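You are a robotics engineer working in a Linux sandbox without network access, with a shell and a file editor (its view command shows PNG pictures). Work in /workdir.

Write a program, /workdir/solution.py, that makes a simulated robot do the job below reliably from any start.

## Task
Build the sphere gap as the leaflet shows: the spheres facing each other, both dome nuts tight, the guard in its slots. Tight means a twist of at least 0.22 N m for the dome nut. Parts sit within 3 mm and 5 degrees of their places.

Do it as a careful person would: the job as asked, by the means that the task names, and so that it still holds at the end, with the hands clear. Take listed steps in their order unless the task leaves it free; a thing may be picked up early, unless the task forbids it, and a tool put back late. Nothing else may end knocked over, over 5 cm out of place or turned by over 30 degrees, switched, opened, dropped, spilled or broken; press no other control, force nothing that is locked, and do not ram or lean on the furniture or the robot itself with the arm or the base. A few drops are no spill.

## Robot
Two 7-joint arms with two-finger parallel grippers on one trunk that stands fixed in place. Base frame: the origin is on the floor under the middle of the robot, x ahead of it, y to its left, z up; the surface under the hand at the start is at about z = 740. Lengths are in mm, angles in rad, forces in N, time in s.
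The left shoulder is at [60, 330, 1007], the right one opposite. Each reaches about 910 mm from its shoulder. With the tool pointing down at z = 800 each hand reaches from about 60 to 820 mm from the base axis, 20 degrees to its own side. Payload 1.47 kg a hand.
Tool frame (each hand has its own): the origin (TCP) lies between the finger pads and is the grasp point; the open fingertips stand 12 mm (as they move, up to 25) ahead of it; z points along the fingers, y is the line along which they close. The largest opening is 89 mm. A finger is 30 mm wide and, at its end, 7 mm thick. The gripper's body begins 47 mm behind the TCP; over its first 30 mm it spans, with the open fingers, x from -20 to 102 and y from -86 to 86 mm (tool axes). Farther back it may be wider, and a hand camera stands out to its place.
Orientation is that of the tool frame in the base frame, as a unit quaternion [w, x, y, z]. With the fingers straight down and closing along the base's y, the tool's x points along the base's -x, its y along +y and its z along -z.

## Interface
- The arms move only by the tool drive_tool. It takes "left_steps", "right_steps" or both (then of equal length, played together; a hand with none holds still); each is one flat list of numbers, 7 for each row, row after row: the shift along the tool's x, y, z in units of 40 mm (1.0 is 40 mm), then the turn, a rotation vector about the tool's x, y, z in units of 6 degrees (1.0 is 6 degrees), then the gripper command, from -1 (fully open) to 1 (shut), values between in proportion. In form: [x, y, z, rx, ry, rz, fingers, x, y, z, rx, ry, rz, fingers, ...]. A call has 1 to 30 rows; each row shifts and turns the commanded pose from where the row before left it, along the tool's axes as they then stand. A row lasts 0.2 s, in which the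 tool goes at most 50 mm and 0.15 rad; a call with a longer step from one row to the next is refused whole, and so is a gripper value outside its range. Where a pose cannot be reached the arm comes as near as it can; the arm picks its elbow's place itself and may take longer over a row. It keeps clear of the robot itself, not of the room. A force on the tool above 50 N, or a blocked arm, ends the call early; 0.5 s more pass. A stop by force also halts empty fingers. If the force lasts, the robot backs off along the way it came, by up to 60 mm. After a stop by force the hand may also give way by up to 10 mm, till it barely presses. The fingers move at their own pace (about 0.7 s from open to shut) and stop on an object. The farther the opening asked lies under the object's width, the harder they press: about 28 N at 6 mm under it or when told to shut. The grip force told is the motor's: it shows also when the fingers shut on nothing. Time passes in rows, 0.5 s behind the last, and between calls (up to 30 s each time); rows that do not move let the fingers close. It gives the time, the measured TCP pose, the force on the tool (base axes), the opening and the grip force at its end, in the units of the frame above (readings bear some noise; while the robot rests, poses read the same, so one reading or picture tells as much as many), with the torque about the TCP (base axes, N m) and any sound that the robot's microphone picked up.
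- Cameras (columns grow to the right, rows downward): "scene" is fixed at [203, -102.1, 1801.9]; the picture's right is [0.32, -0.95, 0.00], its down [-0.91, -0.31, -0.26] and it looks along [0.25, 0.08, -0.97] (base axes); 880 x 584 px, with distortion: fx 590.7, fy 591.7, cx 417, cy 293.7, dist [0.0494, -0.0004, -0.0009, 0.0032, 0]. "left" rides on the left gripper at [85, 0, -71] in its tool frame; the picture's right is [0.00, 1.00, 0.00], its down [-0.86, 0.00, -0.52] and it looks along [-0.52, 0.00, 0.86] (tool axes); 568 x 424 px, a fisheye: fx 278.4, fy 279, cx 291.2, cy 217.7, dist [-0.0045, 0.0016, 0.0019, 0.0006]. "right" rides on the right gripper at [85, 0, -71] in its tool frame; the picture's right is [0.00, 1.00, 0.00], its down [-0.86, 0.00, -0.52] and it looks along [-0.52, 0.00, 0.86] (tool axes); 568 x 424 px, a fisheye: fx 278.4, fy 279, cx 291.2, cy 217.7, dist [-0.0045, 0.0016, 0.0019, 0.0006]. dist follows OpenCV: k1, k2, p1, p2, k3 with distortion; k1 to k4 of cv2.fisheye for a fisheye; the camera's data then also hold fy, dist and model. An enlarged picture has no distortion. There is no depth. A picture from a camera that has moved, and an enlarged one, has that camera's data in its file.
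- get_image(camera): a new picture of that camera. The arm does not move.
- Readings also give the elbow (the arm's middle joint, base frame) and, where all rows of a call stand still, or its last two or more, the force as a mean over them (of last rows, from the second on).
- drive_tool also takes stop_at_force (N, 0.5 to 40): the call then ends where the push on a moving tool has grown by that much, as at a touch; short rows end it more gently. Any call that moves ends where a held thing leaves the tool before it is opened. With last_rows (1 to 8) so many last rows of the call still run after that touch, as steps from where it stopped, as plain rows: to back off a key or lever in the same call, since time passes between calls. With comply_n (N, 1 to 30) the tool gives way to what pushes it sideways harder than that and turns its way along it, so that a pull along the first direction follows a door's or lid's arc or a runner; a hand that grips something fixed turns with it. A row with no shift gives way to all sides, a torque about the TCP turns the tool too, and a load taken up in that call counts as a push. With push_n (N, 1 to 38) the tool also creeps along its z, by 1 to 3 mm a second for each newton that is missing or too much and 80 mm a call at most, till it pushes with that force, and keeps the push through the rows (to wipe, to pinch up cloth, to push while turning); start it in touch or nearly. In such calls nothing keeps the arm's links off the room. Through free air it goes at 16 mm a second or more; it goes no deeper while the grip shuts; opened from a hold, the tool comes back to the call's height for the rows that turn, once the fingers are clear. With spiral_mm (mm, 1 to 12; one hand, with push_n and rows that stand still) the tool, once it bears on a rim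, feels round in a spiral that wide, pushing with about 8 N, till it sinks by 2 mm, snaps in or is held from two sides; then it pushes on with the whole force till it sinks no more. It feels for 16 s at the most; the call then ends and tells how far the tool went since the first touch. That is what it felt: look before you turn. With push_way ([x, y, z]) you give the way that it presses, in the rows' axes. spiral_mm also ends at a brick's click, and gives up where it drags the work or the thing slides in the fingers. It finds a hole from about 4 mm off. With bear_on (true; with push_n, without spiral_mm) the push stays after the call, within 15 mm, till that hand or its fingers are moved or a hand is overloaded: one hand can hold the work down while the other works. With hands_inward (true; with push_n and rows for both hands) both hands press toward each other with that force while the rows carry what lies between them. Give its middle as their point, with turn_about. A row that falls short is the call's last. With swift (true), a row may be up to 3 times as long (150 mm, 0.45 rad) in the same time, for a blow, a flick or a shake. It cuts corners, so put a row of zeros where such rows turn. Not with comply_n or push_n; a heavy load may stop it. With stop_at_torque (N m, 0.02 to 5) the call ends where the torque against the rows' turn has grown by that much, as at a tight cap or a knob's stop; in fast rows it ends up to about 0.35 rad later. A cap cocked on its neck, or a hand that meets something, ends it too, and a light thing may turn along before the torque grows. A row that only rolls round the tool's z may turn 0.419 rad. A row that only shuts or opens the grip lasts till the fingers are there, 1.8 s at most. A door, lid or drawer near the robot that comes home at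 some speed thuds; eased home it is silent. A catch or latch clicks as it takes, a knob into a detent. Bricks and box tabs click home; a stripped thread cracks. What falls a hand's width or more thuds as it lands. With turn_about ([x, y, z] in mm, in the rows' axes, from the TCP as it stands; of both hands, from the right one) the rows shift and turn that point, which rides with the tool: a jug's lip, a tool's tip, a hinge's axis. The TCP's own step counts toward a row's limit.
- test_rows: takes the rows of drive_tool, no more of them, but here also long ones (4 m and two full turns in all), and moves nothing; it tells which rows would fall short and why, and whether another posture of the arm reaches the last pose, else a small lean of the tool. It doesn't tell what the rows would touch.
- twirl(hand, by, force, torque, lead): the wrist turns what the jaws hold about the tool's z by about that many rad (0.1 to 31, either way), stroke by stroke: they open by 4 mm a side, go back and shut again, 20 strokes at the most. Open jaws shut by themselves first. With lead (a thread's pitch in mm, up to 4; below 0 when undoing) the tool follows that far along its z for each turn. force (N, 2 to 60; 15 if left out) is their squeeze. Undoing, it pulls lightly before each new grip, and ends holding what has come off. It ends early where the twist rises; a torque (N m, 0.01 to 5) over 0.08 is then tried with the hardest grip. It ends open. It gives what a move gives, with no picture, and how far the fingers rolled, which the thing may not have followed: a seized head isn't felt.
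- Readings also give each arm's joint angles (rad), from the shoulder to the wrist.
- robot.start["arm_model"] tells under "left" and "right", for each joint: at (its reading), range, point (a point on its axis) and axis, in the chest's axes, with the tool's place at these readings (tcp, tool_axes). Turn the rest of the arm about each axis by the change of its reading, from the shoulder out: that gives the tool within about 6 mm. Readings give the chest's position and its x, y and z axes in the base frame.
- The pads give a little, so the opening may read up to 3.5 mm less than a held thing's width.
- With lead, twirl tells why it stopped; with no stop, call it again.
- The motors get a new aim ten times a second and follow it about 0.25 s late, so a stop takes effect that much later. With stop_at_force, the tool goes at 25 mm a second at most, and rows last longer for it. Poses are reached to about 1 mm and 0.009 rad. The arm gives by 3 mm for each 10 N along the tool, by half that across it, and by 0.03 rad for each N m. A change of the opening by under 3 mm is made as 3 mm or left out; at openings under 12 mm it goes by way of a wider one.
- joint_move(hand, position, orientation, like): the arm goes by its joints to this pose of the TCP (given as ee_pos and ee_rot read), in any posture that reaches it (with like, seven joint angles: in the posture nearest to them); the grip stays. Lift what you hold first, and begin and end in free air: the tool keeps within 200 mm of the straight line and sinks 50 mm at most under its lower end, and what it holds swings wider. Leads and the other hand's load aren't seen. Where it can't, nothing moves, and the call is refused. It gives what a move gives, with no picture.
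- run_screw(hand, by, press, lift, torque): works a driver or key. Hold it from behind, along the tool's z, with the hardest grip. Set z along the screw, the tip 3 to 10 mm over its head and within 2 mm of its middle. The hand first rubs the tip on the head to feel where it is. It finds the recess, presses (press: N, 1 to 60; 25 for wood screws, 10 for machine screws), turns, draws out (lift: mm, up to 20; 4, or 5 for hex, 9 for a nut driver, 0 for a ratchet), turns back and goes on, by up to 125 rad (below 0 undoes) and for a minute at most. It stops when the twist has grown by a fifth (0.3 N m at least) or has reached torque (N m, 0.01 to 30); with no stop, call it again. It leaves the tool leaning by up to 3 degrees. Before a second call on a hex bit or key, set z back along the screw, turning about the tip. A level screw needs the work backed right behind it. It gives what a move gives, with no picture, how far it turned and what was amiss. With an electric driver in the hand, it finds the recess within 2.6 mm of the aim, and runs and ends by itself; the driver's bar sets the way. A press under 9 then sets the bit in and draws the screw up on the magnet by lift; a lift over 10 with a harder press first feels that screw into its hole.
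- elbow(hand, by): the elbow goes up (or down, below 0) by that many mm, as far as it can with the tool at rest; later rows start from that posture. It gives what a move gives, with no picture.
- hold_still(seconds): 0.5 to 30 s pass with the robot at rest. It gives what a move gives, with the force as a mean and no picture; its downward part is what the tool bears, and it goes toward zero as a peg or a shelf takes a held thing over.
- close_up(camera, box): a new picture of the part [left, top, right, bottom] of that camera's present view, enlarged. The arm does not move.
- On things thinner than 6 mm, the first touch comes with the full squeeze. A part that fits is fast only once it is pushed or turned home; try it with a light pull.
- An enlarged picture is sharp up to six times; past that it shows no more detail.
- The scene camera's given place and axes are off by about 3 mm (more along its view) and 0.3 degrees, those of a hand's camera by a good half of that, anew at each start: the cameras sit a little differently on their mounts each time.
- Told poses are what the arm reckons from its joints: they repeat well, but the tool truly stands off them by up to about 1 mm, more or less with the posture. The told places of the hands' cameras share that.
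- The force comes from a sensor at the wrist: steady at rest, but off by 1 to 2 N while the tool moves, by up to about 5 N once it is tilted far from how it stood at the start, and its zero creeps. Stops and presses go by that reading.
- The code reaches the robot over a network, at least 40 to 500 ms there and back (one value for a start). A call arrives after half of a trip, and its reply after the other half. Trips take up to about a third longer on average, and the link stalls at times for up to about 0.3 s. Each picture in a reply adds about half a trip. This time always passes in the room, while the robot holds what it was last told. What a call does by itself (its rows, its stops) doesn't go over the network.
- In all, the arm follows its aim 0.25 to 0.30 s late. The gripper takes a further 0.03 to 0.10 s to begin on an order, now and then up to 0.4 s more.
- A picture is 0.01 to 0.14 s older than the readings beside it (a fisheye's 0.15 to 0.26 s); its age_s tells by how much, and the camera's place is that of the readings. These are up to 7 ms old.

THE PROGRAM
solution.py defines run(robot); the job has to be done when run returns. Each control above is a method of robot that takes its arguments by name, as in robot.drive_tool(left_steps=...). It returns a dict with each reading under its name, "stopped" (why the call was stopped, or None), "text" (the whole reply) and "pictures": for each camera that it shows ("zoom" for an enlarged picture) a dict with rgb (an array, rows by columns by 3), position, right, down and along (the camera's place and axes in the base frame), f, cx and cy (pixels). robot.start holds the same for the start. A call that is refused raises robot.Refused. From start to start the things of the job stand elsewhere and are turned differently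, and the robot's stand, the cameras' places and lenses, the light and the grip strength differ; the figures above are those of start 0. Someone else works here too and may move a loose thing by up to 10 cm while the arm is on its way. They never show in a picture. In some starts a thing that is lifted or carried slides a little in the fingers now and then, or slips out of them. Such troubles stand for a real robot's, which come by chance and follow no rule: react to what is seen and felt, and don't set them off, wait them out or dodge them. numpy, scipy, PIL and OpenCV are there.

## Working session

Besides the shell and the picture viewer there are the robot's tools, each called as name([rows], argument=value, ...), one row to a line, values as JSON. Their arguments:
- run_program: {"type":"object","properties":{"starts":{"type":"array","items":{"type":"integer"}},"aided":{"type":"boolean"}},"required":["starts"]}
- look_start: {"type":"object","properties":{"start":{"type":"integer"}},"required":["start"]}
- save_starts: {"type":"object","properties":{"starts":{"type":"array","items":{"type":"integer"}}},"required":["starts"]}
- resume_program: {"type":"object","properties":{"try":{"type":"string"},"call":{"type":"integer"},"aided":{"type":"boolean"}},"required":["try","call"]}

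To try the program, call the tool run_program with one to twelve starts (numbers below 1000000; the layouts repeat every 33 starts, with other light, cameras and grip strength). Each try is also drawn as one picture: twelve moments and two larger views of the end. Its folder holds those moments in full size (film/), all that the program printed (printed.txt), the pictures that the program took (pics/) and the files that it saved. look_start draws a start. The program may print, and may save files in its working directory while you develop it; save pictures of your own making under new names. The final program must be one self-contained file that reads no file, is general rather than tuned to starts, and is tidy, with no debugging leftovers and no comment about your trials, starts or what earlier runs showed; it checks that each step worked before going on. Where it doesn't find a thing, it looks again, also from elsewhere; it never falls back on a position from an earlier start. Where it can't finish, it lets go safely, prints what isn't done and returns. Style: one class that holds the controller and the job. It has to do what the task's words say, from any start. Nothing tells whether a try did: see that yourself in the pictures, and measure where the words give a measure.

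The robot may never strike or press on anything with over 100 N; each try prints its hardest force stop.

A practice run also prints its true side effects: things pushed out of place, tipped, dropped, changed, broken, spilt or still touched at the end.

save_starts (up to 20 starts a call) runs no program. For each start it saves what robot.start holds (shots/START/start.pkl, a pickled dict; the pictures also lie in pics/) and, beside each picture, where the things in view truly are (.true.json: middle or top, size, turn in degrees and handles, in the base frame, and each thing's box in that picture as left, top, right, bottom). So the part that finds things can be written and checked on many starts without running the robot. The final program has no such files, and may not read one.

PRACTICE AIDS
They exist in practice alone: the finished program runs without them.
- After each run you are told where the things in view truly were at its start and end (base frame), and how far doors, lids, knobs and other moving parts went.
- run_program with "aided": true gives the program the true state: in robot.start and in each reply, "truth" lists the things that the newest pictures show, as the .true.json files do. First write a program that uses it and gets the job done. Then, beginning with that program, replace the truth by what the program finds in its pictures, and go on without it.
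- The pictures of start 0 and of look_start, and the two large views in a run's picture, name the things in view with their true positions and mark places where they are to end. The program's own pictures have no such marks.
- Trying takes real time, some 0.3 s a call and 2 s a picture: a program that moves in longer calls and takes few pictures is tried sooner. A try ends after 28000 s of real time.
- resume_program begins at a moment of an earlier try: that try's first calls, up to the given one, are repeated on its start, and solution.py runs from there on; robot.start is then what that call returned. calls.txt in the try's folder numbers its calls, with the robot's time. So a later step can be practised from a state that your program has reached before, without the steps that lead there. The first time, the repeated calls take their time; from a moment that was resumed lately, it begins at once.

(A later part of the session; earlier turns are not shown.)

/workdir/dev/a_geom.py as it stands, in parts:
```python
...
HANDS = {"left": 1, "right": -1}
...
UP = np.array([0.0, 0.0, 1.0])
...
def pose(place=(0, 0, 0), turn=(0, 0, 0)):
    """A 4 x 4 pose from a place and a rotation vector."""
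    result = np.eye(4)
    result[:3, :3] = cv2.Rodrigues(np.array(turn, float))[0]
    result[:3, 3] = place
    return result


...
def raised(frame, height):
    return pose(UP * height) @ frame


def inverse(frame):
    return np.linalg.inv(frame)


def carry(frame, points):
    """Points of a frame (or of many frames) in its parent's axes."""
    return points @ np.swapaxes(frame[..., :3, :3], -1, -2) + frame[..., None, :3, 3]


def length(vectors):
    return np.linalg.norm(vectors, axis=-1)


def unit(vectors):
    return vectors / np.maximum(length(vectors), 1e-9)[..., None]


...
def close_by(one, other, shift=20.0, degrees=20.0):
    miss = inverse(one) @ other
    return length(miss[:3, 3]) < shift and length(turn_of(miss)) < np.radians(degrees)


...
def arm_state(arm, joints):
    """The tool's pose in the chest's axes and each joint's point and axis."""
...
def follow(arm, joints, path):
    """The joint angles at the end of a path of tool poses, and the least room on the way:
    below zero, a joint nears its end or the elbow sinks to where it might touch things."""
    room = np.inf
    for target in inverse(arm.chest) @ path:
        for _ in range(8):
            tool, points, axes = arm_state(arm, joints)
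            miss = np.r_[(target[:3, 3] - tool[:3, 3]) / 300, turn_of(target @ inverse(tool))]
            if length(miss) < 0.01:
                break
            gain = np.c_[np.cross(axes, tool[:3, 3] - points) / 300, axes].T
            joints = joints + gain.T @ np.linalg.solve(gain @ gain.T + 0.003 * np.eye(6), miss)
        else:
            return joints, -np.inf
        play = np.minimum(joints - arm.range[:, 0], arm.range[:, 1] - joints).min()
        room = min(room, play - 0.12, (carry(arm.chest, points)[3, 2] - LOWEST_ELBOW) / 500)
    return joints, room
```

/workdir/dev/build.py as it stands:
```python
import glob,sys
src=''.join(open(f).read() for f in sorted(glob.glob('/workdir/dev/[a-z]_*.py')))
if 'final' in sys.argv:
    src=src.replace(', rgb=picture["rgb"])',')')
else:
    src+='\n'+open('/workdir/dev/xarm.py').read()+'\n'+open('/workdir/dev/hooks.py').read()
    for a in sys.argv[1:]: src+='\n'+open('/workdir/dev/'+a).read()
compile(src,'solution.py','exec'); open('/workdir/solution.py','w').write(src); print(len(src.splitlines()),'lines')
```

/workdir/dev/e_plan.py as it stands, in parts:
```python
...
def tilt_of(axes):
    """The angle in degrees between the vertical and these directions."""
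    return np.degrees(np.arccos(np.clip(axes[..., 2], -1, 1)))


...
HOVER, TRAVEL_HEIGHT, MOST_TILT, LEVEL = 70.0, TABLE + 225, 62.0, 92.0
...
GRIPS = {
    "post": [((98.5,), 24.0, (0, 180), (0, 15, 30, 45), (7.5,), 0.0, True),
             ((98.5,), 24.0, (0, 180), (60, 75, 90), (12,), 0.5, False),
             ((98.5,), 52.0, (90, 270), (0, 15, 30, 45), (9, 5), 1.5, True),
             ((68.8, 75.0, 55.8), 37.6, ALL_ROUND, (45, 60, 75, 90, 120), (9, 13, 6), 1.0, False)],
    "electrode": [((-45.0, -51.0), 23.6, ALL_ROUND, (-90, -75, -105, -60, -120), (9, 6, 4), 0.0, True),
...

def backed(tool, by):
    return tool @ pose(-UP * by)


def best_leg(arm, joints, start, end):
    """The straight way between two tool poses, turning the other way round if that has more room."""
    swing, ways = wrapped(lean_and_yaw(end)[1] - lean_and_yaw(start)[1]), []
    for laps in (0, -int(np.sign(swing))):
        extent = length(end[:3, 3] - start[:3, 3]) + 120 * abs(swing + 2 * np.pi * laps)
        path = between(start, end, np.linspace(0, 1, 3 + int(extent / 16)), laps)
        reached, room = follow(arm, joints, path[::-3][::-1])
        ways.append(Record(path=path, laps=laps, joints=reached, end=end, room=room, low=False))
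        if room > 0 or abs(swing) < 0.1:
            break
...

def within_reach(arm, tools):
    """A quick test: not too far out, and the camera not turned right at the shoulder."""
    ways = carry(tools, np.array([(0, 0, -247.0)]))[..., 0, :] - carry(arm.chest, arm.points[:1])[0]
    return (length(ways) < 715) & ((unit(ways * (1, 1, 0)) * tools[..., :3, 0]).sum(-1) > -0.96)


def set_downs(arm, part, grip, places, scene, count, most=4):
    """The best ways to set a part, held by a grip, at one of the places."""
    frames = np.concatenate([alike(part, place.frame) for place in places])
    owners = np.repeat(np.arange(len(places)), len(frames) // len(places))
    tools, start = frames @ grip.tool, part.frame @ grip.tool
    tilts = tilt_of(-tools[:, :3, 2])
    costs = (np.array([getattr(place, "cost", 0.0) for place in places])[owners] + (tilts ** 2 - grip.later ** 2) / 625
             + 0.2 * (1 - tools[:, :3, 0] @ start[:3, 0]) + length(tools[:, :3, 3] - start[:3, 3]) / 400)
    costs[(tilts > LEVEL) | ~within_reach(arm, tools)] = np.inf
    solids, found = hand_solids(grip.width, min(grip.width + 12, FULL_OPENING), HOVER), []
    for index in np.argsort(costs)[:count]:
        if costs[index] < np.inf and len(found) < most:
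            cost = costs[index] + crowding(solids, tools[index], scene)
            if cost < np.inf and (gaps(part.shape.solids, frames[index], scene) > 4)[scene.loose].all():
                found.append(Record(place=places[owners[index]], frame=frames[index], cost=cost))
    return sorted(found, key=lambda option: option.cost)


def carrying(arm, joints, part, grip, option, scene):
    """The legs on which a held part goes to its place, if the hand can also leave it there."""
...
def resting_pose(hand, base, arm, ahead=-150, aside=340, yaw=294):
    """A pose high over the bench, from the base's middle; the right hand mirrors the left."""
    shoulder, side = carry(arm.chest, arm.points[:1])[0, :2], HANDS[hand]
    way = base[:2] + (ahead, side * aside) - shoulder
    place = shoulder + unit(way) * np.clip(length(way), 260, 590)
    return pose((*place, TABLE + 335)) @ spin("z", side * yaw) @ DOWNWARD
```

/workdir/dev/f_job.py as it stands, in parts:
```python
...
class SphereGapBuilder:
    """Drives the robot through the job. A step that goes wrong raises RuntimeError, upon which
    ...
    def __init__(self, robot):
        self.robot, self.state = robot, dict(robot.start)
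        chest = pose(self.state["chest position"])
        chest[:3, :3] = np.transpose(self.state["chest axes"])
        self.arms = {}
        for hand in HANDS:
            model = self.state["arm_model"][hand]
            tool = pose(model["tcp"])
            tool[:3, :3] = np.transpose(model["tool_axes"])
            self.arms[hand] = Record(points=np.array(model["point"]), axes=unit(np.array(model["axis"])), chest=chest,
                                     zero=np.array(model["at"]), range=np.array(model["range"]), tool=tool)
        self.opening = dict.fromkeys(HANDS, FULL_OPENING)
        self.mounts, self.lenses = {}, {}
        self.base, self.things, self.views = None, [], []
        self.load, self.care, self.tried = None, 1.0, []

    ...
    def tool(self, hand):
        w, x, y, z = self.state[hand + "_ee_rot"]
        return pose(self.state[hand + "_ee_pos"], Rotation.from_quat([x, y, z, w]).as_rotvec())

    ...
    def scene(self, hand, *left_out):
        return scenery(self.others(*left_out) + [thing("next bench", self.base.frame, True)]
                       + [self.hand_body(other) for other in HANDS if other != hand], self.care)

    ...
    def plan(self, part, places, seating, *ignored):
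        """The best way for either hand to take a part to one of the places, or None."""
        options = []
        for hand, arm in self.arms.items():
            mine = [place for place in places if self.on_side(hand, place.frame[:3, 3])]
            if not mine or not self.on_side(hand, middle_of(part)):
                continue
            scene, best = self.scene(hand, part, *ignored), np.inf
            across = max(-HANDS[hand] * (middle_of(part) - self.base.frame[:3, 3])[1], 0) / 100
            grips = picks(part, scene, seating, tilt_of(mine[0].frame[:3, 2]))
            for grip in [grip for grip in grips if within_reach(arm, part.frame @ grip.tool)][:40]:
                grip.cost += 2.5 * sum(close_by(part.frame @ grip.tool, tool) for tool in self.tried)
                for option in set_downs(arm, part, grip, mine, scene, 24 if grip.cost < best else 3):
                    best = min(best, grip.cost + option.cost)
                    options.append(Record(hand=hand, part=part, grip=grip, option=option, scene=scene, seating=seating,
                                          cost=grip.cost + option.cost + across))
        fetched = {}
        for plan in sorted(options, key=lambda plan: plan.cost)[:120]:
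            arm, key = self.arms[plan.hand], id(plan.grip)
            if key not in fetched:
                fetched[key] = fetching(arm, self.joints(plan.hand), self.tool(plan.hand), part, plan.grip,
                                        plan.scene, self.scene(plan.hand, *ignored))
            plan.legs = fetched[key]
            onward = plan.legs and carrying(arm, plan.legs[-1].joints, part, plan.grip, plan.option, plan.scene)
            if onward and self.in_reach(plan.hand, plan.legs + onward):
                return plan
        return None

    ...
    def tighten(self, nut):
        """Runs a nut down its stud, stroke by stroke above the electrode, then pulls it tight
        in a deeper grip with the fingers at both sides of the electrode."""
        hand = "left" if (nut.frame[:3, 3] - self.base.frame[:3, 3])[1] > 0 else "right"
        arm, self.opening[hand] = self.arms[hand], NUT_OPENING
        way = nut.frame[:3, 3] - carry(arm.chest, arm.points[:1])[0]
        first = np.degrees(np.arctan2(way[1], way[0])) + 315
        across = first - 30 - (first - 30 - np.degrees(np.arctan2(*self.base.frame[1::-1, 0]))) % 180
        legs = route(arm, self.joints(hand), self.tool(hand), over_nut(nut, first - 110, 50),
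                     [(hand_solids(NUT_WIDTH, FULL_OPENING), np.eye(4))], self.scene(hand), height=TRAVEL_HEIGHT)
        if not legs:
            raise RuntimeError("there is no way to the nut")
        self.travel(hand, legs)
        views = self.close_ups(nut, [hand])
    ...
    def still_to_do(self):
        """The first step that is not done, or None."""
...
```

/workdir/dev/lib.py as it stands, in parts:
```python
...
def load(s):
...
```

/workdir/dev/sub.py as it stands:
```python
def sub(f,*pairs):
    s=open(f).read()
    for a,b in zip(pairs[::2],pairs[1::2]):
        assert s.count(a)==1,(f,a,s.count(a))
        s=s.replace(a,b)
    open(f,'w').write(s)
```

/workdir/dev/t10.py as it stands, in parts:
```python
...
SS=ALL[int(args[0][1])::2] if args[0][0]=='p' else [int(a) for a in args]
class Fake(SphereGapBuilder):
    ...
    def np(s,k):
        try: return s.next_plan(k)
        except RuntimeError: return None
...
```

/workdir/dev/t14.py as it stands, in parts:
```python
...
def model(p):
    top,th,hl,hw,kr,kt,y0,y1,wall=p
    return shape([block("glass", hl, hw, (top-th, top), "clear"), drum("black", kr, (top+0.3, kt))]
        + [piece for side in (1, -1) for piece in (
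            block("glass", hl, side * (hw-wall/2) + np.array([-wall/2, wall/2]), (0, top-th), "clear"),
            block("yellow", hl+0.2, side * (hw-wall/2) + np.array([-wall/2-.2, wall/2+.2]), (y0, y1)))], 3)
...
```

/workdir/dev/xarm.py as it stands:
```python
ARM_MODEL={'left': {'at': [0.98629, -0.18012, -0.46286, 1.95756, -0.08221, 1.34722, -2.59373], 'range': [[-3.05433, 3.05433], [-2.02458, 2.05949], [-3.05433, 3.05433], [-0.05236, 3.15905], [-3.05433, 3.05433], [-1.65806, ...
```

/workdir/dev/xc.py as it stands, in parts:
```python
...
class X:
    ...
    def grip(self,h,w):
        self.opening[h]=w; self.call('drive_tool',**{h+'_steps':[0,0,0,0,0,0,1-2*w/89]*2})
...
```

resume_program(try="038_start400", call=289)

```text
start 400: the program ran to its end; ended at 500 s after 3 calls; force stops 1, the hardest at 50 N; side effects: gap nut1 is still touched; picture: runs/044_start400/film.png
truly, at the start (base frame, mm): electrode post middle [545.0, 259.0, 802.0], turned -13.0 degrees; sphere electrode middle [375.0, 23.0, 763.0], turned -164.0 degrees; electrode post middle [408.0, 179.0, 802.0], turned 28.0 degrees; sphere electrode middle [624.0, 40.0, 757.0], turned 78.0 degrees; spark guard middle [551.0, -130.0, 824.0], turned -64.0 degrees; dome nut middle [360.0, -57.0, 752.0], turned 103.0 degrees; dome nut middle [377.0, 108.0, 752.0], turned 171.0 degrees; electrode holder middle [433.0, 326.0, 760.0], turned -91.0 degrees; varistor middle [390.0, -300.0, 751.0], turned -90.0 degrees; arrester housing middle [510.0, -320.0, 791.0], turned -90.0 degrees; leaflet middle [751.0, -9.0, 873.0], turned -87.0 degrees
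truly, at the end (base frame, mm): electrode post middle [490.0, 15.0, 818.0], turned -90.0 degrees; sphere electrode middle [491.0, 19.0, 867.0], turned 89.0 degrees; electrode post middle [490.0, 165.0, 818.0], turned 89.0 degrees; sphere electrode middle [489.0, 160.0, 867.0], turned -90.0 degrees; spark guard middle [551.0, -130.0, 824.0], turned -64.0 degrees; dome nut middle [360.0, -57.0, 752.0], turned 103.0 degrees; dome nut middle [489.0, 165.0, 884.0], turned -171.0 degrees; electrode holder middle [433.0, 326.0, 760.0], turned -91.0 degrees; leaflet middle [751.0, -9.0, 873.0], turned -87.0 degrees; varistor middle [390.0, -300.0, 751.0], turned -90.0 degrees; arrester housing middle [510.0, -320.0, 791.0], turned -90.0 degrees; varistor middle [390.0, -370.0, 751.0], turned -90.0 degrees; varistor middle [390.0, -440.0, 751.0], turned -90.0 degrees; varistor middle [510.0, -420.0, 751.0], turned -90.0 degrees
t: 499.4
left_ee_pos: [489.3, 164.6, 907.2]
left_ee_rot: [-0.001, 0.868, 0.496, 0.0]
left_force: [0.5, 0.6, 1.0]
left_wrist_torque: [-0.01, 0.02, -0.03]
left_gripper_width: 32.5
left_finger_force: 27.6
left_joint angles: [0.29, 0.04, 0.08, 2.175, -0.007, 0.929, 1.412]
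left_elbow: [119.9, 308.1, 1298.1]
right_ee_pos: [340.8, -250.2, 1074.2]
right_ee_rot: [0.001, -0.547, 0.837, -0.002]
right_force: [0.0, 0.3, 0.3]
right_wrist_torque: [-0.05, 0.02, 0.03]
right_gripper_width: 88.7
right_finger_force: 0.2
right_joint angles: [0.169, -0.642, 0.077, 2.299, 0.044, 1.482, 2.211]
right_elbow: [-71.9, -349.0, 1273.0]
left joints allow a turn about the tool's z of: [4.363, -1.571]
chest position: [0.2, 0.1, 1006.9]
chest axes: [[1.0, 0.0, 0.0], [0.0, 1.0, 0.0], [0.0, 0.0, 1.0]]
stops so far: 1, the hardest at 50 N
stopped in row 15 (left hand): the torque grew by the amount asked; the commanded pose is now the measured one
stopped: stopped in row 15 (left hand): the torque grew by the amount asked; the commanded pose is now the measured one
```

```bash
cd /workdir; python3 - <<'E'
import glob,re
for f in sorted(glob.glob('runs/0[23]*/log.txt')):
    seq=[];out=[]
    for l in open(f):
        m=re.search(r'roll 1\.5 yaw.* w ([\d.]+) \[.*\] \[.*, (-?[\d.]+)\]',l)
        if m: seq.append((float(m.group(2)),float(m.group(1))))
        elif seq:
            out.append('%.2f/%d/w%.1f'%(max(s[0] for s in seq),len(seq),seq[0][1])); seq=[]
    if out: print(f.split('/')[1],*out)
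E
```

```text
020_start108 0.37/14/w34.0 0.34/14/w34.0
020_start117 0.33/20/w33.7 0.30/20/w33.3
020_start123 0.34/6/w33.2 0.32/20/w34.0
020_start130 0.30/20/w34.0 0.34/7/w33.6
020_start99 0.33/3/w33.1 0.36/18/w33.5
022_start100 0.34/8/w33.7
022_start101 0.38/11/w33.8 0.34/13/w33.8
022_start110 0.34/6/w33.6 0.38/13/w33.9
022_start111 0.33/17/w33.9 0.37/11/w33.2
026_start334 0.33/20/w33.2 0.04/20/w34.1 0.33/20/w33.7
026_start336 0.35/11/w33.8 0.33/18/w33.8
026_start337 0.35/14/w34.0
026_start344 0.41/8/w33.7 0.38/7/w33.7
026_start345 0.32/20/w34.0 0.33/20/w34.0
026_start352 0.34/7/w33.5 0.35/17/w34.1
032_start337 0.38/15/w34.0 0.34/10/w34.0
035_start340 0.35/12/w33.6 0.34/13/w33.9
035_start346 0.37/16/w33.6 0.38/14/w33.6
035_start347 0.38/13/w34.0 0.36/8/w33.7
035_start349 0.37/11/w33.9 0.33/20/w33.6
035_start350 0.37/7/w33.4 0.35/16/w33.8
035_start351 0.37/10/w33.5 0.37/17/w34.1
036_start117 0.34/8/w33.3 0.34/20/w33.7
036_start126 0.37/13/w33.9 0.33/8/w33.6 0.34/13/w33.9
037_start353 0.35/6/w33.2 0.28/20/w33.5
037_start355 0.43/19/w33.2 0.31/17/w33.2
037_start356 0.32/20/w33.7 0.40/5/w33.7
037_start358 0.40/14/w34.0 0.41/12/w34.0
037_start359 0.32/20/w34.0 0.30/20/w34.0
037_start360 0.30/20/w33.5 0.33/20/w33.5
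037_start370 0.38/8/w33.6 0.35/19/w33.6
037_start378 0.33/19/w33.5 0.36/10/w33.5
039_start400 0.27/20/w33.9 0.41/16/w33.6
039_start416 0.33/13/w33.1 0.34/16/w33.6
```

resume_program(try="038_start400", call=250)

```text
start 400: the program ran to its end; ended at 415 s after 3 calls; force stops 0; side effects: none; picture: runs/045_start400/film.png
truly, at the start (base frame, mm): electrode post middle [545.0, 259.0, 802.0], turned -13.0 degrees; sphere electrode middle [375.0, 23.0, 763.0], turned -164.0 degrees; electrode post middle [408.0, 179.0, 802.0], turned 28.0 degrees; sphere electrode middle [624.0, 40.0, 757.0], turned 78.0 degrees; spark guard middle [551.0, -130.0, 824.0], turned -64.0 degrees; dome nut middle [360.0, -57.0, 752.0], turned 103.0 degrees; dome nut middle [377.0, 108.0, 752.0], turned 171.0 degrees; electrode holder middle [433.0, 326.0, 760.0], turned -91.0 degrees; varistor middle [390.0, -300.0, 751.0], turned -90.0 degrees; arrester housing middle [510.0, -320.0, 791.0], turned -90.0 degrees; leaflet middle [751.0, -9.0, 873.0], turned -87.0 degrees
truly, at the end (base frame, mm): electrode post middle [490.0, 15.0, 818.0], turned -90.0 degrees; sphere electrode middle [491.0, 19.0, 867.0], turned 89.0 degrees; electrode post middle [490.0, 165.0, 818.0], turned 90.0 degrees; sphere electrode middle [490.0, 159.0, 867.0], turned -90.0 degrees; spark guard middle [551.0, -130.0, 824.0], turned -64.0 degrees; dome nut middle [360.0, -57.0, 752.0], turned 103.0 degrees; dome nut middle [490.0, 165.0, 888.0], turned 170.0 degrees; varistor middle [390.0, -300.0, 751.0], turned -90.0 degrees; arrester housing middle [510.0, -320.0, 791.0], turned -90.0 degrees; varistor middle [390.0, -370.0, 751.0], turned -90.0 degrees; electrode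 holder middle [433.0, 326.0, 760.0], turned -91.0 degrees; varistor middle [390.0, -440.0, 751.0], turned -90.0 degrees; varistor middle [510.0, -420.0, 751.0], turned -90.0 degrees
taken
stopped: None
```

resume_program(try="038_start400", call=283)

```text
start 400: the program ran to its end; ended at 488 s after 3 calls; force stops 1, the hardest at 50 N; side effects: none; picture: runs/046_start400/film.png
truly, at the start (base frame, mm): electrode post middle [545.0, 259.0, 802.0], turned -13.0 degrees; sphere electrode middle [375.0, 23.0, 763.0], turned -164.0 degrees; electrode post middle [408.0, 179.0, 802.0], turned 28.0 degrees; sphere electrode middle [624.0, 40.0, 757.0], turned 78.0 degrees; spark guard middle [551.0, -130.0, 824.0], turned -64.0 degrees; dome nut middle [360.0, -57.0, 752.0], turned 103.0 degrees; dome nut middle [377.0, 108.0, 752.0], turned 171.0 degrees; electrode holder middle [433.0, 326.0, 760.0], turned -91.0 degrees; varistor middle [390.0, -300.0, 751.0], turned -90.0 degrees; arrester housing middle [510.0, -320.0, 791.0], turned -90.0 degrees; leaflet middle [751.0, -9.0, 873.0], turned -87.0 degrees
truly, at the end (base frame, mm): electrode post middle [490.0, 15.0, 818.0], turned -90.0 degrees; sphere electrode middle [491.0, 19.0, 867.0], turned 89.0 degrees; electrode post middle [490.0, 165.0, 818.0], turned 87.0 degrees; sphere electrode middle [490.0, 160.0, 867.0], turned -92.0 degrees; spark guard middle [551.0, -130.0, 824.0], turned -64.0 degrees; dome nut middle [360.0, -57.0, 752.0], turned 103.0 degrees; dome nut middle [490.0, 165.0, 884.0], turned -116.0 degrees; electrode holder middle [433.0, 326.0, 760.0], turned -91.0 degrees; leaflet middle [751.0, -9.0, 873.0], turned -87.0 degrees; varistor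 middle [390.0, -300.0, 751.0], turned -90.0 degrees; arrester housing middle [510.0, -320.0, 791.0], turned -90.0 degrees; varistor middle [390.0, -370.0, 751.0], turned -90.0 degrees; varistor middle [390.0, -440.0, 751.0], turned -90.0 degrees; varistor middle [510.0, -420.0, 751.0], turned -90.0 degrees
t: 487.0
left_ee_pos: [490.2, 163.7, 907.3]
left_ee_rot: [-0.001, -0.334, 0.943, 0.0]
left_force: [0.4, 0.3, -0.1]
left_mean force: [-1.13, 0.49, 0.51]
left_wrist_torque: [-0.05, 0.05, 0.0]
left_gripper_width: 43.2
left_finger_force: 1.6
left_joint angles: [0.241, 0.044, 0.127, 2.171, -0.003, 0.929, -2.089]
left_elbow: [121.0, 307.9, 1297.0]
right_ee_pos: [340.9, -250.1, 1074.3]
right_ee_rot: [0.001, -0.547, 0.837, -0.002]
right_force: [0.2, 0.3, 0.2]
right_mean force: [0.09, 0.14, 0.25]
right_wrist_torque: [-0.05, 0.04, 0.03]
right_gripper_width: 88.7
right_finger_force: 0.0
right_joint angles: [0.169, -0.642, 0.077, 2.299, 0.044, 1.482, 2.211]
right_elbow: [-71.9, -349.0, 1273.3]
left joints allow a turn about the tool's z of: [0.873, -5.061]
chest position: [0.3, 0.1, 1006.9]
chest axes: [[1.0, 0.0, -0.0001], [0.0, 1.0, 0.0], [0.0001, 0.0, 1.0]]
stops so far: 1, the hardest at 50 N
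stopped in row 1 (left hand): the force on the tool passed its limit at 50 N (the readings are from after the stop); the commanded pose is now the measured one
stopped: stopped in row 1 (left hand): the force on the tool passed its limit at 50 N (the readings are from after the stop); the commanded pose is now the measured one
```

```bash
cd /workdir/dev; python3 build.py final; cat t10.py; cat par.sh; cat lib.py | head -60; cat xarm.py | cut -c1-900; tail -40 r10.txt | cut -c1-200
```

```text
1766 lines
from lib import *
exec(open('/workdir/dev/xarm.py').read())
args=sys.argv[1:]
SS=ALL[int(args[0][1])::2] if args[0][0]=='p' else [int(a) for a in args]
class Fake(SphereGapBuilder):
    def __init__(s,found):
        st={'chest position':[0,0,1007],'chest axes':np.eye(3),'arm_model':ARM_MODEL,'left_gripper_width':89,'right_gripper_width':89}
        super().__init__(Record(start=st)); s.q={h:s.arms[h].zero for h in HANDS}
        s.T={h:s.arms[h].chest@s.arms[h].tool for h in HANDS}
        s.things=[thing(k,F@spin('z',180*(k=='base' and F[1,0]<0)),k not in STEPS) for k,F in found]; s.base=s.things[0]
        for t in s.things: settle(t)
        for st in SURVEY+((-150,340,294),):
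            for h in HANDS:
                G=resting_pose(h,s.base.frame[:3,3],s.arms[h],*st); l=leg(s.arms[h],s.q[h],s.T[h],G)
                if l is None: print('survey leg fails',h,st); continue
                s.q[h],s.T[h]=l.joints,G
        for h in HANDS:
            q=follow(s.arms[h],np.array(REST_POSTURE),s.T[h][None])[0]
            if np.abs(s.q[h]-REST_POSTURE).max()>0.4: s.q[h]=q
    def np(s,k):
        try: return s.next_plan(k)
        except RuntimeError: return None
    def in_reach(s,h,l): return True
    def tool(s,h): return s.T[h]
    def joints(s,h): return s.q[h]
for s in SS:
    g=Fake(pickle.load(open(f'cache/found{s}.pkl','rb'))); out=f'{s} '; t0=time.time()
    for n in range(12):
        k=g.still_to_do()
        if k is None: break
        p=g.np(k)
        if p is None: out+=f'NO PLAN {k}'; break
        t1=tilt_of(-(p.part.frame@p.grip.tool)[:3,2]); t2=tilt_of(-(p.option.frame@p.grip.tool)[:3,2])
        out+=('' if p.seating else '*')+f'{p.part.kind[0]}{p.hand[0].upper()}{p.cost:.0f}'+(f'({t1:.0f}/{t2:.0f})' if max(t1,t2)>13 else '')+(f'w{p.grip.width:.0f}' if p.grip.width!=GRIPS[p.part.kind][0][1] else '')+('!' if g.care<1 else '')+' '
        p.part.frame=p.option.frame; p.part.fixed=p.seating; p.part.tight=True
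    print(out,'%.0fs'%(time.time()-t0),flush=True)
cd /workdir/dev; export OMP_NUM_THREADS=1 OPENBLAS_NUM_THREADS=1; python3 $1 p0 > o0.txt 2>&1 & python3 $1 p1 > o1.txt 2>&1; wait; sort -n o0.txt o1.txt
import glob,pickle,time,os,sys
for _f in sorted(glob.glob('/workdir/dev/[a-z]_*.py')): exec(compile(open(_f).read(),_f,'exec'))
CAMERA_PLACE = np.array([85.0, 0.0, -71.0])
np.set_printoptions(precision=2,suppress=True,linewidth=170)
def load(s):
    V=pickle.load(open(sorted(glob.glob(f'/workdir/runs/*_start{s}/views.pkl'))[-1],'rb'))
    out=[]
    for p in V:
        v=make_view(p,p['tool'],p['opening']); v.tag=p['tag']; v.side=p['hand']; out.append(v)
    T={}
    for p in V:
        for t in p['truth']: T[(t['name'],tuple(t['centre']))]=t
    return out,list(T.values())
def draw(view,things,others=(),scale=1):
    im=cv2.resize(np.ascontiguousarray(view.rgb),None,fx=scale,fy=scale,interpolation=cv2.INTER_CUBIC)
    for m,F in things:
        l=outline(m,F,view,others)
        for p in (pixels(view,l.places)+0.5)*scale-0.5: cv2.circle(im,(int(p[0]*16),int(p[1]*16)),12,(0,255,0),-1,cv2.LINE_AA,4)
    return im
def sheet(ims,cols=3,f='/workdir/pics/a.png',size=None):
    if size: ims=[cv2.resize(i,None,fx=size/max(i.shape),fy=size/max(i.shape),interpolation=cv2.INTER_AREA) for i in ims]
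    H=max(i.shape[0] for i in ims); W=max(i.shape[1] for i in ims)
    S=np.zeros((H*((len(ims)+cols-1)//cols),W*cols,3),np.uint8)
    for k,i in enumerate(ims): S[H*(k//cols):H*(k//cols)+i.shape[0],W*(k%cols):W*(k%cols)+i.shape[1]]=i
    cv2.imwrite(f,S[:,:,::-1])
NAMES={'electrode post':'post','sphere electrode':'electrode','dome nut':'nut','spark guard':'guard','electrode holder':'holder'}
MID={'post':62,'electrode':4.5,'nut':12,'guard':84,'holder':20}
def truth_frames(t):
    k=NAMES[t['name']]; B=pose(t['centre'])@spin('z',t['yaw']); c=pose((0,0,-MID[k]))
    if k=='electrode': return [B@spin('y',90-p)@c for p in (4,-4,0,-12,12,-20,20)]
    if k=='post' and t['tilt']>3: return [B@spin('y',r)@spin('x',s*t['tilt'])@c for s in (1,-1) for r in (0,15,-15)]
    return [B@c]
STARTS=[99,103,104,108,112,113,117,119,121,126,130]
def true_base(T):
    h=[t for t in T if t['name']=='arrester housing'][0]['centre']; return pose((h[0]-20,h[1]+410,740))@spin('z',90)
def prepared(s):
    """wide views, calibrated and painted"""
    V,T=load(s); W=[v for v in V if v.tag=='wide']; B=true_base(T); out={}
    for h in HANDS:
        mine=[v for v in W if v.side==h]; C,Bh=camera_mount(B,mine,[v for v in V if v.side==h and v.tag=='base']); out[h]=(C,Bh)
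        tint=table_tint(mine)
        for v in V:
            if v.side==h: v.camera=v.told@C
        for v in mine:
            read_paints(v,tint); v.open[covered(v,carry(v.tool,HM.skin),HM.parts)]=0
    return V,W,T,out
HM=shape(hand_pieces(89)[:-5],6)
ALL=list(range(99,132)); ALL[ALL.index(122)]=23
def prep(s):
    """like prepared, with the calibration cached"""
    V,T=load(s); W=[v for v in V if v.tag=='wide']; B=true_base(T); f=f'/workdir/dev/cache/{s}.pkl'
    if not os.path.exists(f):
        pickle.dump({h:camera_mount(B,[v for v in W if v.side==h],[v for v in V if v.side==h and v.tag=='base']) for h in HANDS},open(f,'wb'))
    out=pickle.load(open(f,'rb'))
    for h in HANDS:
        for v in V:
            if v.side==h: v.camera=v.told@out[h][0]
    painted(W,B[:3,3])
    return V,W,T,out
def miss(k,F,T):
ARM_MODEL={'left': {'at': [0.98629, -0.18012, -0.46286, 1.95756, -0.08221, 1.34722, -2.59373], 'range': [[-3.05433, 3.05433], [-2.02458, 2.05949], [-3.05433, 3.05433], [-0.05236, 3.15905], [-3.05433, 3.05433], [-1.65806, 3.10669], [-3.05433, 3.05433]], 'point': [[60.0, 330.0, 0.0], [60.0, 330.0, 0.0], [31.0, 373.8, 288.3], [76.1, 348.2, 296.7], [379.0, 170.6, 295.7], [379.0, 170.6, 295.7], [443.8, 131.0, 198.7]], 'axis': [[0.0, 0.0, -1.0], [0.834, 0.5518, 0.0], [0.0989, -0.1494, -0.9838], [0.5039, 0.86, -0.08], [-0.832, 0.5082, 0.2226], [0.5213, 0.8534, 0.0001], [0.0007, -0.0006, 1.0]], 'slides': [False, False, False, False, False, False, False], 'tcp': [443.7, 131.1, 48.9], 'tool_axes': [[-1.0, 0.0005, 0.0007], [0.0005, 1.0, 0.0006], [-0.0007, 0.0006, -1.0]]}, 'right': {'at': [1.37305, -0.59987, -0.78941, 2.11569, -0.41452, 1.48213, -2.42391], 'range': [[-3.05433, 3.05433], [-2.02458, 2
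23 pL1 pL1 eL2 eL9(17/15) nR1 *nR7(15/15) nR1 gR1  22s
99 *eL10w10 pL0 *pL5w38 *pL12(21/75)w38 pL0 eR2 *eL3w10 eL2 nR3 nR1 gR1  67s
100 *eL11(15/4)w10 pR0 pL1 eR2 *eL9(14/4)w10 eL2 nR1 nR4(15/15) gR1  36s
101 pL0 pL1 eL2 *eL5w10 eL3 nR1 nR5(15/15) gR1  29s
102 pL1 pL1 eR4(15/1) eL2 nR1 *nR5(15/15) nR2 gR1  24s
103 pL0 pL1 eR3(16/15) eL5 nL1 nR1 gR1  28s
104 *eL4 pL0 pL1 eL2 eR3 nR6(15/15) nR1 gR2(15/15)  26s
105 *eL6 pL0 pL1 eL2 eR3(11/15) nR1 nR2 gR1  26s
106 *eL5 *nL6 pR0 pL1 eL2 eR2 nR1 nR1 gR2(15/15)  31s
107 pL0 pL1 eL2 *eR12(15/4)w10 eL2 nR5(15/15) nR2 gR0  42s
108 pR0 *pR15(42/60)w38 pR1 eL2 eR6(20/15) nR3(15/15) nR1 gR0  32s
109 pL0 pL1 eL3 eL3 nR3(15/15) nR1 gR1  30s
110 *nL6 pR0 pL1 eL5(15/1) eL2 nR1 *nR2 nL1 gR2(15/15)  66s
111 *eR3 pL0 pL1 eR2 *eR9w10 eR2 nL2 nR1 gR1  45s
112 pL0 pL0 eL4(10/15) eL4(15/1) nR1 nR2 gR0  23s
113 *eL6w10 *eR7(19/4) pL1 pL1 eL2 eR3 nR1 nR1 gR1  33s
114 *eR3 *eL11(21/16)w10 *nL8(15/15) pL1 pL1 eR5(11/15) eR2 nR1 nR1 gR1  42s
115 pR0 pL0 eL2 *eL6w10 eL2 nR1 nR4(15/15) gR1  23s
116 *gR2 pL0 pL2(15/15) eL2 eL3(5/14) nR1 *gR2 nR4 gR1  26s
117 pL2(30/15) pL1 eL2(19/1) eL3 nR1 nR2 gR1  15s
118 *eL6w10 *eL8(16/4) pR0 pL1 eL2 eR2 nR2 nL1 gR1  49s
119 *eL4(14/11) pR0 pL1 eL2(4/15) eR2 nR1 nR2 gR1  22s
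120 pL1 pL0 eL2 eL3 nR1 nR5(15/15) gR1  26s
121 *eL4(19/4) *eL10w10 pR0 *pL7w38 *pR13(30/60)w38 pR1 eL4(11/15) eL2 nR1 nR2 gR1  64s
123 *eL3w10 pL0 *pL15(14/75)w38 pR0 eL3(22/15) eL2 nR1 *gR2 nR3(15/15) gR1  54s
124 *eL9w10 pR0 pL1 eL2 eL3 nR3(15/15) nR1 gR1  35s
125 *eR3(16/4) pL0 pL1 eR2 eL3 nR1 nR3(15/15) gR1  23s
126 pL0 pL1 eL2 eL3 nR1 nR2 gR1  12s
127 *eL9(22/21)w10 pL0 pL1 eL2 eL3 nL1 nR1 gR1  31s
128 *eL7w10 pL1 pL1 eR2 *eR4w10 eL2 nL2 nR1 gR1  53s
129 *eL5w10 pL0 pL0 eL2 eL3 nR1 nR2 gR1  28s
130 pL1 *pR12(24/60)w38 pL1 eR2 eL2 nL1 nR1 gR1  29s
131 *eL4 pR1(15/15) pL1 eR4(23/15) eL3(4/14) nR1 nR3(15/15) gR1(15/15)  38s
```

```bash
cd /workdir/dev; cat > t40.py <<'E'
from lib import *
exec(open('/workdir/dev/xarm.py').read())
st={'chest position':[0,0,1007],'chest axes':np.eye(3),'arm_model':ARM_MODEL,'left_gripper_width':89,'right_gripper_width':89}
b=SphereGapBuilder(Record(start=st)); arm=b.arms['right']
def reach(T): return length(carry(T,np.array([(0,0,-247.)]))[0]-carry(arm.chest,arm.points[:1])[0])
w,x,y,z=[-0.035,-0.702,0.711,-0.022]; T=pose([490.5,209.6,899.0],Rotation.from_quat([x,y,z,w]).as_rotvec())
q=np.array([0.918,1.194,-0.049,0.358,0.01,1.663,2.484]); print(reach(T),(arm.chest@arm_state(arm,q)[0])[:3,3],tilt_of(-T[:3,2]),T[:3,2])
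for d in (0,5,10,20,30,50,80,120):
    way=unit((carry(arm.chest,arm.points[:1])[0]-T[:3,3])*(1,1,0)); G=pose(way*d)@T
    q0=q.copy(); q0[3]=0.9
    j,r=follow(arm,q0,np.array([G,G,G])); P=arm_state(arm,j)[1]; print(d,reach(G).round(),j,r,length(P[5]-P[0]).round())
for u in (5,10,15,30):
    j,r=follow(arm,q,np.array([raised(T,u)])); print('up',u,j,r)
E
timeout 200 python3 t40.py
```

```text
722.1180570342622 [491.15 209.47 898.61] 4.738490906016286 [-0.02 -0.08 -1.  ]
0 722.0 [ 0.93  1.07 -0.05  0.59  0.01  1.56  2.48] 0.08326594343244369 646.0
5 717.0 [ 0.93  1.02 -0.05  0.68  0.01  1.52  2.48] 0.11420240032809079 642.0
10 712.0 [ 0.93  0.97 -0.05  0.77  0.01  1.48  2.48] 0.1395933668736875 638.0
20 702.0 [ 0.94  0.89 -0.05  0.9   0.01  1.42  2.48] 0.18004008630551108 629.0
30 693.0 [ 0.94  0.83 -0.05  1.01  0.    1.38  2.48] 0.21215384274816687 619.0
50 673.0 [ 0.95  0.73 -0.06  1.18  0.    1.31  2.48] 0.2626450015567893 600.0
80 644.0 [ 0.95  0.6  -0.06  1.4  -0.    1.22  2.49] 0.31954600283455603 571.0
120 605.0 [ 0.96  0.45 -0.06  1.63 -0.01  1.14  2.49] 0.3758829420116908 532.0
up 5 [ 0.92  1.18 -0.05  0.37  0.01  1.67  2.48] 0.0206855880942303
up 10 [ 0.92  1.17 -0.05  0.38  0.01  1.67  2.48] 0.027855111996905633
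up 15 [ 0.92  1.15 -0.05  0.39  0.01  1.67  2.48] 0.0350042419015499
up 30 [ 0.92  1.13 -0.05  0.4   0.01  1.68  2.48] -inf
```

```bash
cd /workdir/dev; python3 - <<'E'
from sub import sub
sub('a_geom.py','play - 0.12,','play - arm.spare,')
sub('e_plan.py',
'''def within_reach(arm, tools):
    """A quick test: not too far out, and the camera not turned right at the shoulder."""
    ways = carry(tools, np.array([(0, 0, -247.0)]))[..., 0, :] - carry(arm.chest, arm.points[:1])[0]
    return (length(ways) < 715) & ((unit(ways * (1, 1, 0)) * tools[..., :3, 0]).sum(-1) > -0.96)
''','''def strain(arm, tools):
    """A cost for stretching the arm; infinite too far out or with the camera turned right at the shoulder."""
    ways = carry(tools, np.array([(0, 0, -247.0)]))[..., 0, :] - shoulder_of(arm)
    fine = (length(ways) < 715) & ((unit(ways * (1, 1, 0)) * tools[..., :3, 0]).sum(-1) > -0.96)
    return np.where(fine, (np.maximum(length(ways) - 670, 0) / 20) ** 2, np.inf)
''',
'''    costs[(tilts > LEVEL) | ~within_reach(arm, tools)] = np.inf
''','''    costs += np.where(tilts > LEVEL, np.inf, strain(arm, tools))
''',
'''def backed(tool, by):
    return tool @ pose(-UP * by)
''','''def backed(tool, by):
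    return tool @ pose(-UP * by)


def shoulder_of(arm):
    return carry(arm.chest, arm.points[:1])[0]


def leaning_in(arm, tool, degrees):
    """A tool pose with the wrist tipped towards the shoulder."""
    pivot, way = pose(tool[:3, 3]), unit((shoulder_of(arm) - tool[:3, 3]) * (1, 1, 0))
    return pivot @ pose(turn=np.cross(UP, way) * np.radians(degrees)) @ inverse(pivot) @ tool
''',
'''carry(arm.chest, arm.points[:1])[0, :2], HANDS[hand]''','''shoulder_of(arm)[:2], HANDS[hand]''')
sub('f_job.py',
'''            self.arms[hand] = Record(points=np.array(model["point"]), axes=unit(np.array(model["axis"])), chest=chest,
                                     zero=np.array(model["at"]), range=np.array(model["range"]), tool=tool)
''','''            self.arms[hand] = Record(points=np.array(model["point"]), axes=unit(np.array(model["axis"])),
                                     zero=np.array(model["at"]), range=np.array(model["range"]),
                                     chest=chest, tool=tool, spare=0.12)
''',
'''            for grip in [grip for grip in grips if within_reach(arm, part.frame @ grip.tool)][:40]:
                grip.cost += 2.5 * sum(close_by(part.frame @ grip.tool, tool) for tool in self.tried)
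''','''            for grip in [grip for grip in grips if strain(arm, part.frame @ grip.tool) < np.inf][:40]:
                goal = part.frame @ grip.tool
                grip.cost += strain(arm, goal) + 2.5 * sum(close_by(goal, tool) for tool in self.tried)
''',
'''nut.frame[:3, 3] - carry(arm.chest, arm.points[:1])[0]''','''nut.frame[:3, 3] - shoulder_of(arm)''')
E
grep -n "within_reach\|arm.points\[:1\]" [a-z]_*.py
cat > t41.py <<'E'
exec(open('t10.py').read().split('for s in SS:')[0])
rng=np.random.default_rng(0)
for s in SS:
    g=Fake(pickle.load(open(f'cache/found{s}.pkl','rb'))); out=f'{s} '; t0=time.time()
    for n in range(12):
        k=g.still_to_do()
        if k is None: break
        p=g.np(k)
        if p is None: out+=f'NO PLAN {k}'; break
        t1=tilt_of(-(p.part.frame@p.grip.tool)[:3,2]); t2=tilt_of(-(p.option.frame@p.grip.tool)[:3,2])
        out+=('' if p.seating else '*')+f'{p.part.kind[0]}{p.hand[0].upper()}{p.cost:.0f}'+(f'({t1:.0f}/{t2:.0f})' if max(t1,t2)>13 else '')+(f'w{p.grip.width:.0f}' if p.grip.width!=GRIPS[p.part.kind][0][1] else '')+('!' if g.care<1 else '')
        F=p.part.frame; arm=g.arms[p.hand]; res=''
        for i in range(4):
            p.part.frame=pose(rng.normal(size=3)*(1,1,0.3))@F@pose(turn=rng.normal(size=3)*0.01)
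            T=p.part.frame@p.grip.tool
            q=follow(arm,p.legs[-1].joints+rng.normal(size=7)*0.04,np.array([T,T]))[0]
            if not carrying(arm,q,p.part,p.grip,p.option,p.scene):
                loose=Record(**{**vars(arm),'spare':0.04}); c=g.care; g.care=0.4; sc=g.scene(p.hand,p.part); g.care=c
                a,b,ab=[bool(carrying(A,q,p.part,p.grip,p.option,S)) for A,S in ((loose,p.scene),(arm,sc),(loose,sc))]
                res+='J' if a else 'C' if b else 'B' if ab else 'X'
        out+=(f'<{res}>' if res else '')+' '
        p.part.frame=p.option.frame; p.part.fixed=p.seating; p.part.tight=True
    print(out,'%.0fs'%(time.time()-t0),flush=True)
E
(timeout 1500 sh par.sh t41.py > r41.txt 2>&1 &) ; sleep 570; cat o0.txt o1.txt | sort -n
```

```text
e_plan.py:288:    return carry(arm.chest, arm.points[:1])[0]
23 pL1 pL1 eL2 eL10(17/15) nR1 nR6(15/15) gR1  22s
99 *eL10w10 pL0 *pL5w38 *pL10(30/60)w38 pL0 eR2 *eL3w10 eL3 nL4 nR1 gR1  84s
100 *eL11(15/4)w10 pR0 pL1 eR2 *eL9(14/4)w10 eL3(4/14) nR1 nR6(15/15) gR1  56s
101 pL0 pL1 eL2 *eL5w10 eL3 nR1 nR2 gR1  42s
102 pL1 pL1 eR4(15/1) eL2 nR1 nR3 gR1  26s
103 pL0 pL1 eR3(16/15) eR5(4/14) nL1 nR1 gR1  38s
104 *eL4 pL0 pL1 eL2 eR3 nR8(15/15) nR1 gR1  38s
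105 *eL6 pL0 pL1 eL2 eR3(11/15) nR1 nR2 gR1  39s
106 *eL5 *nL6<J> pR0 pL1 eL2 eR2 nR1 nR1 gR1  42s
107 pL0 pL1 eL2 *eR12(15/4)w10 eL2 nR8(15/15)<C> nR2 gR0  52s
108 pR0 *pR15(57/45)w38 pR1 eL2 eR6(20/15) nR5(15/15) nR1 gR0  45s
109 pL0 pL1 eL3 eL3 nR5(15/15) nR1 gR1  32s
110 *nR7 pR0 pL1 eL5(15/1) eL2 nR1 nL2 gR1  33s
111 *eR3 pL0 pL1 eR2 *eR9w10 eL2 nL2 nR1 gR1  50s
112 pL0 pL0 eL4(10/15) eL4(15/1)<JJ> nR1 nR2 gR0  30s
113 *eL6w10 *eR7(19/4) pL1 pL1 eL2 eR2 nR1 nR4 gR1  37s
114 *eR3 *eL11(21/16)w10 *nL13(15/15) pL1 pL1 eR5(11/15) eR2 nL1 nR1 gR1  47s
115 pR0 pL0 eL2 *eL6w10 eL2 nR1 nR6(15/15) gR1  28s
116 *gR2 pR0 pL1(15/15) eL2 eL3(10/20) nR1 nR2 gR1  22s
117 pL2(30/15) pL1 eL2 eL3(9/15) nR1 nR2 gR1  19s
118 *eL6w10 *eL8(16/4) pR0 pL1 eL2 eR2 nR2 nL1 gR1  51s
119 *eL4(14/11) pR0 pL1<J> eL2(4/15) eR2 nR1 nR2 gR1  25s
120 pL1 pL0 eL2 eL3 nR1 nR2 gR1  31s
121 *eL4(19/4) *eL10w10 pR0 *pL7w38 *pR12(45/45)w38 pR1 eL4(11/15) eL2 nR1 nR2 gR1  69s
124 *eL9w10 pR0 pL1 eL2 eL3 nR5(15/15) nR1 gR1  40s
126 pL0 pL1 eL2 eL3 nR1 nR2 gR1  16s
128 *eL7w10 pL1 pL1 eR2 *eR4w10 eL2 nL2 nR1 gR1  59s
```

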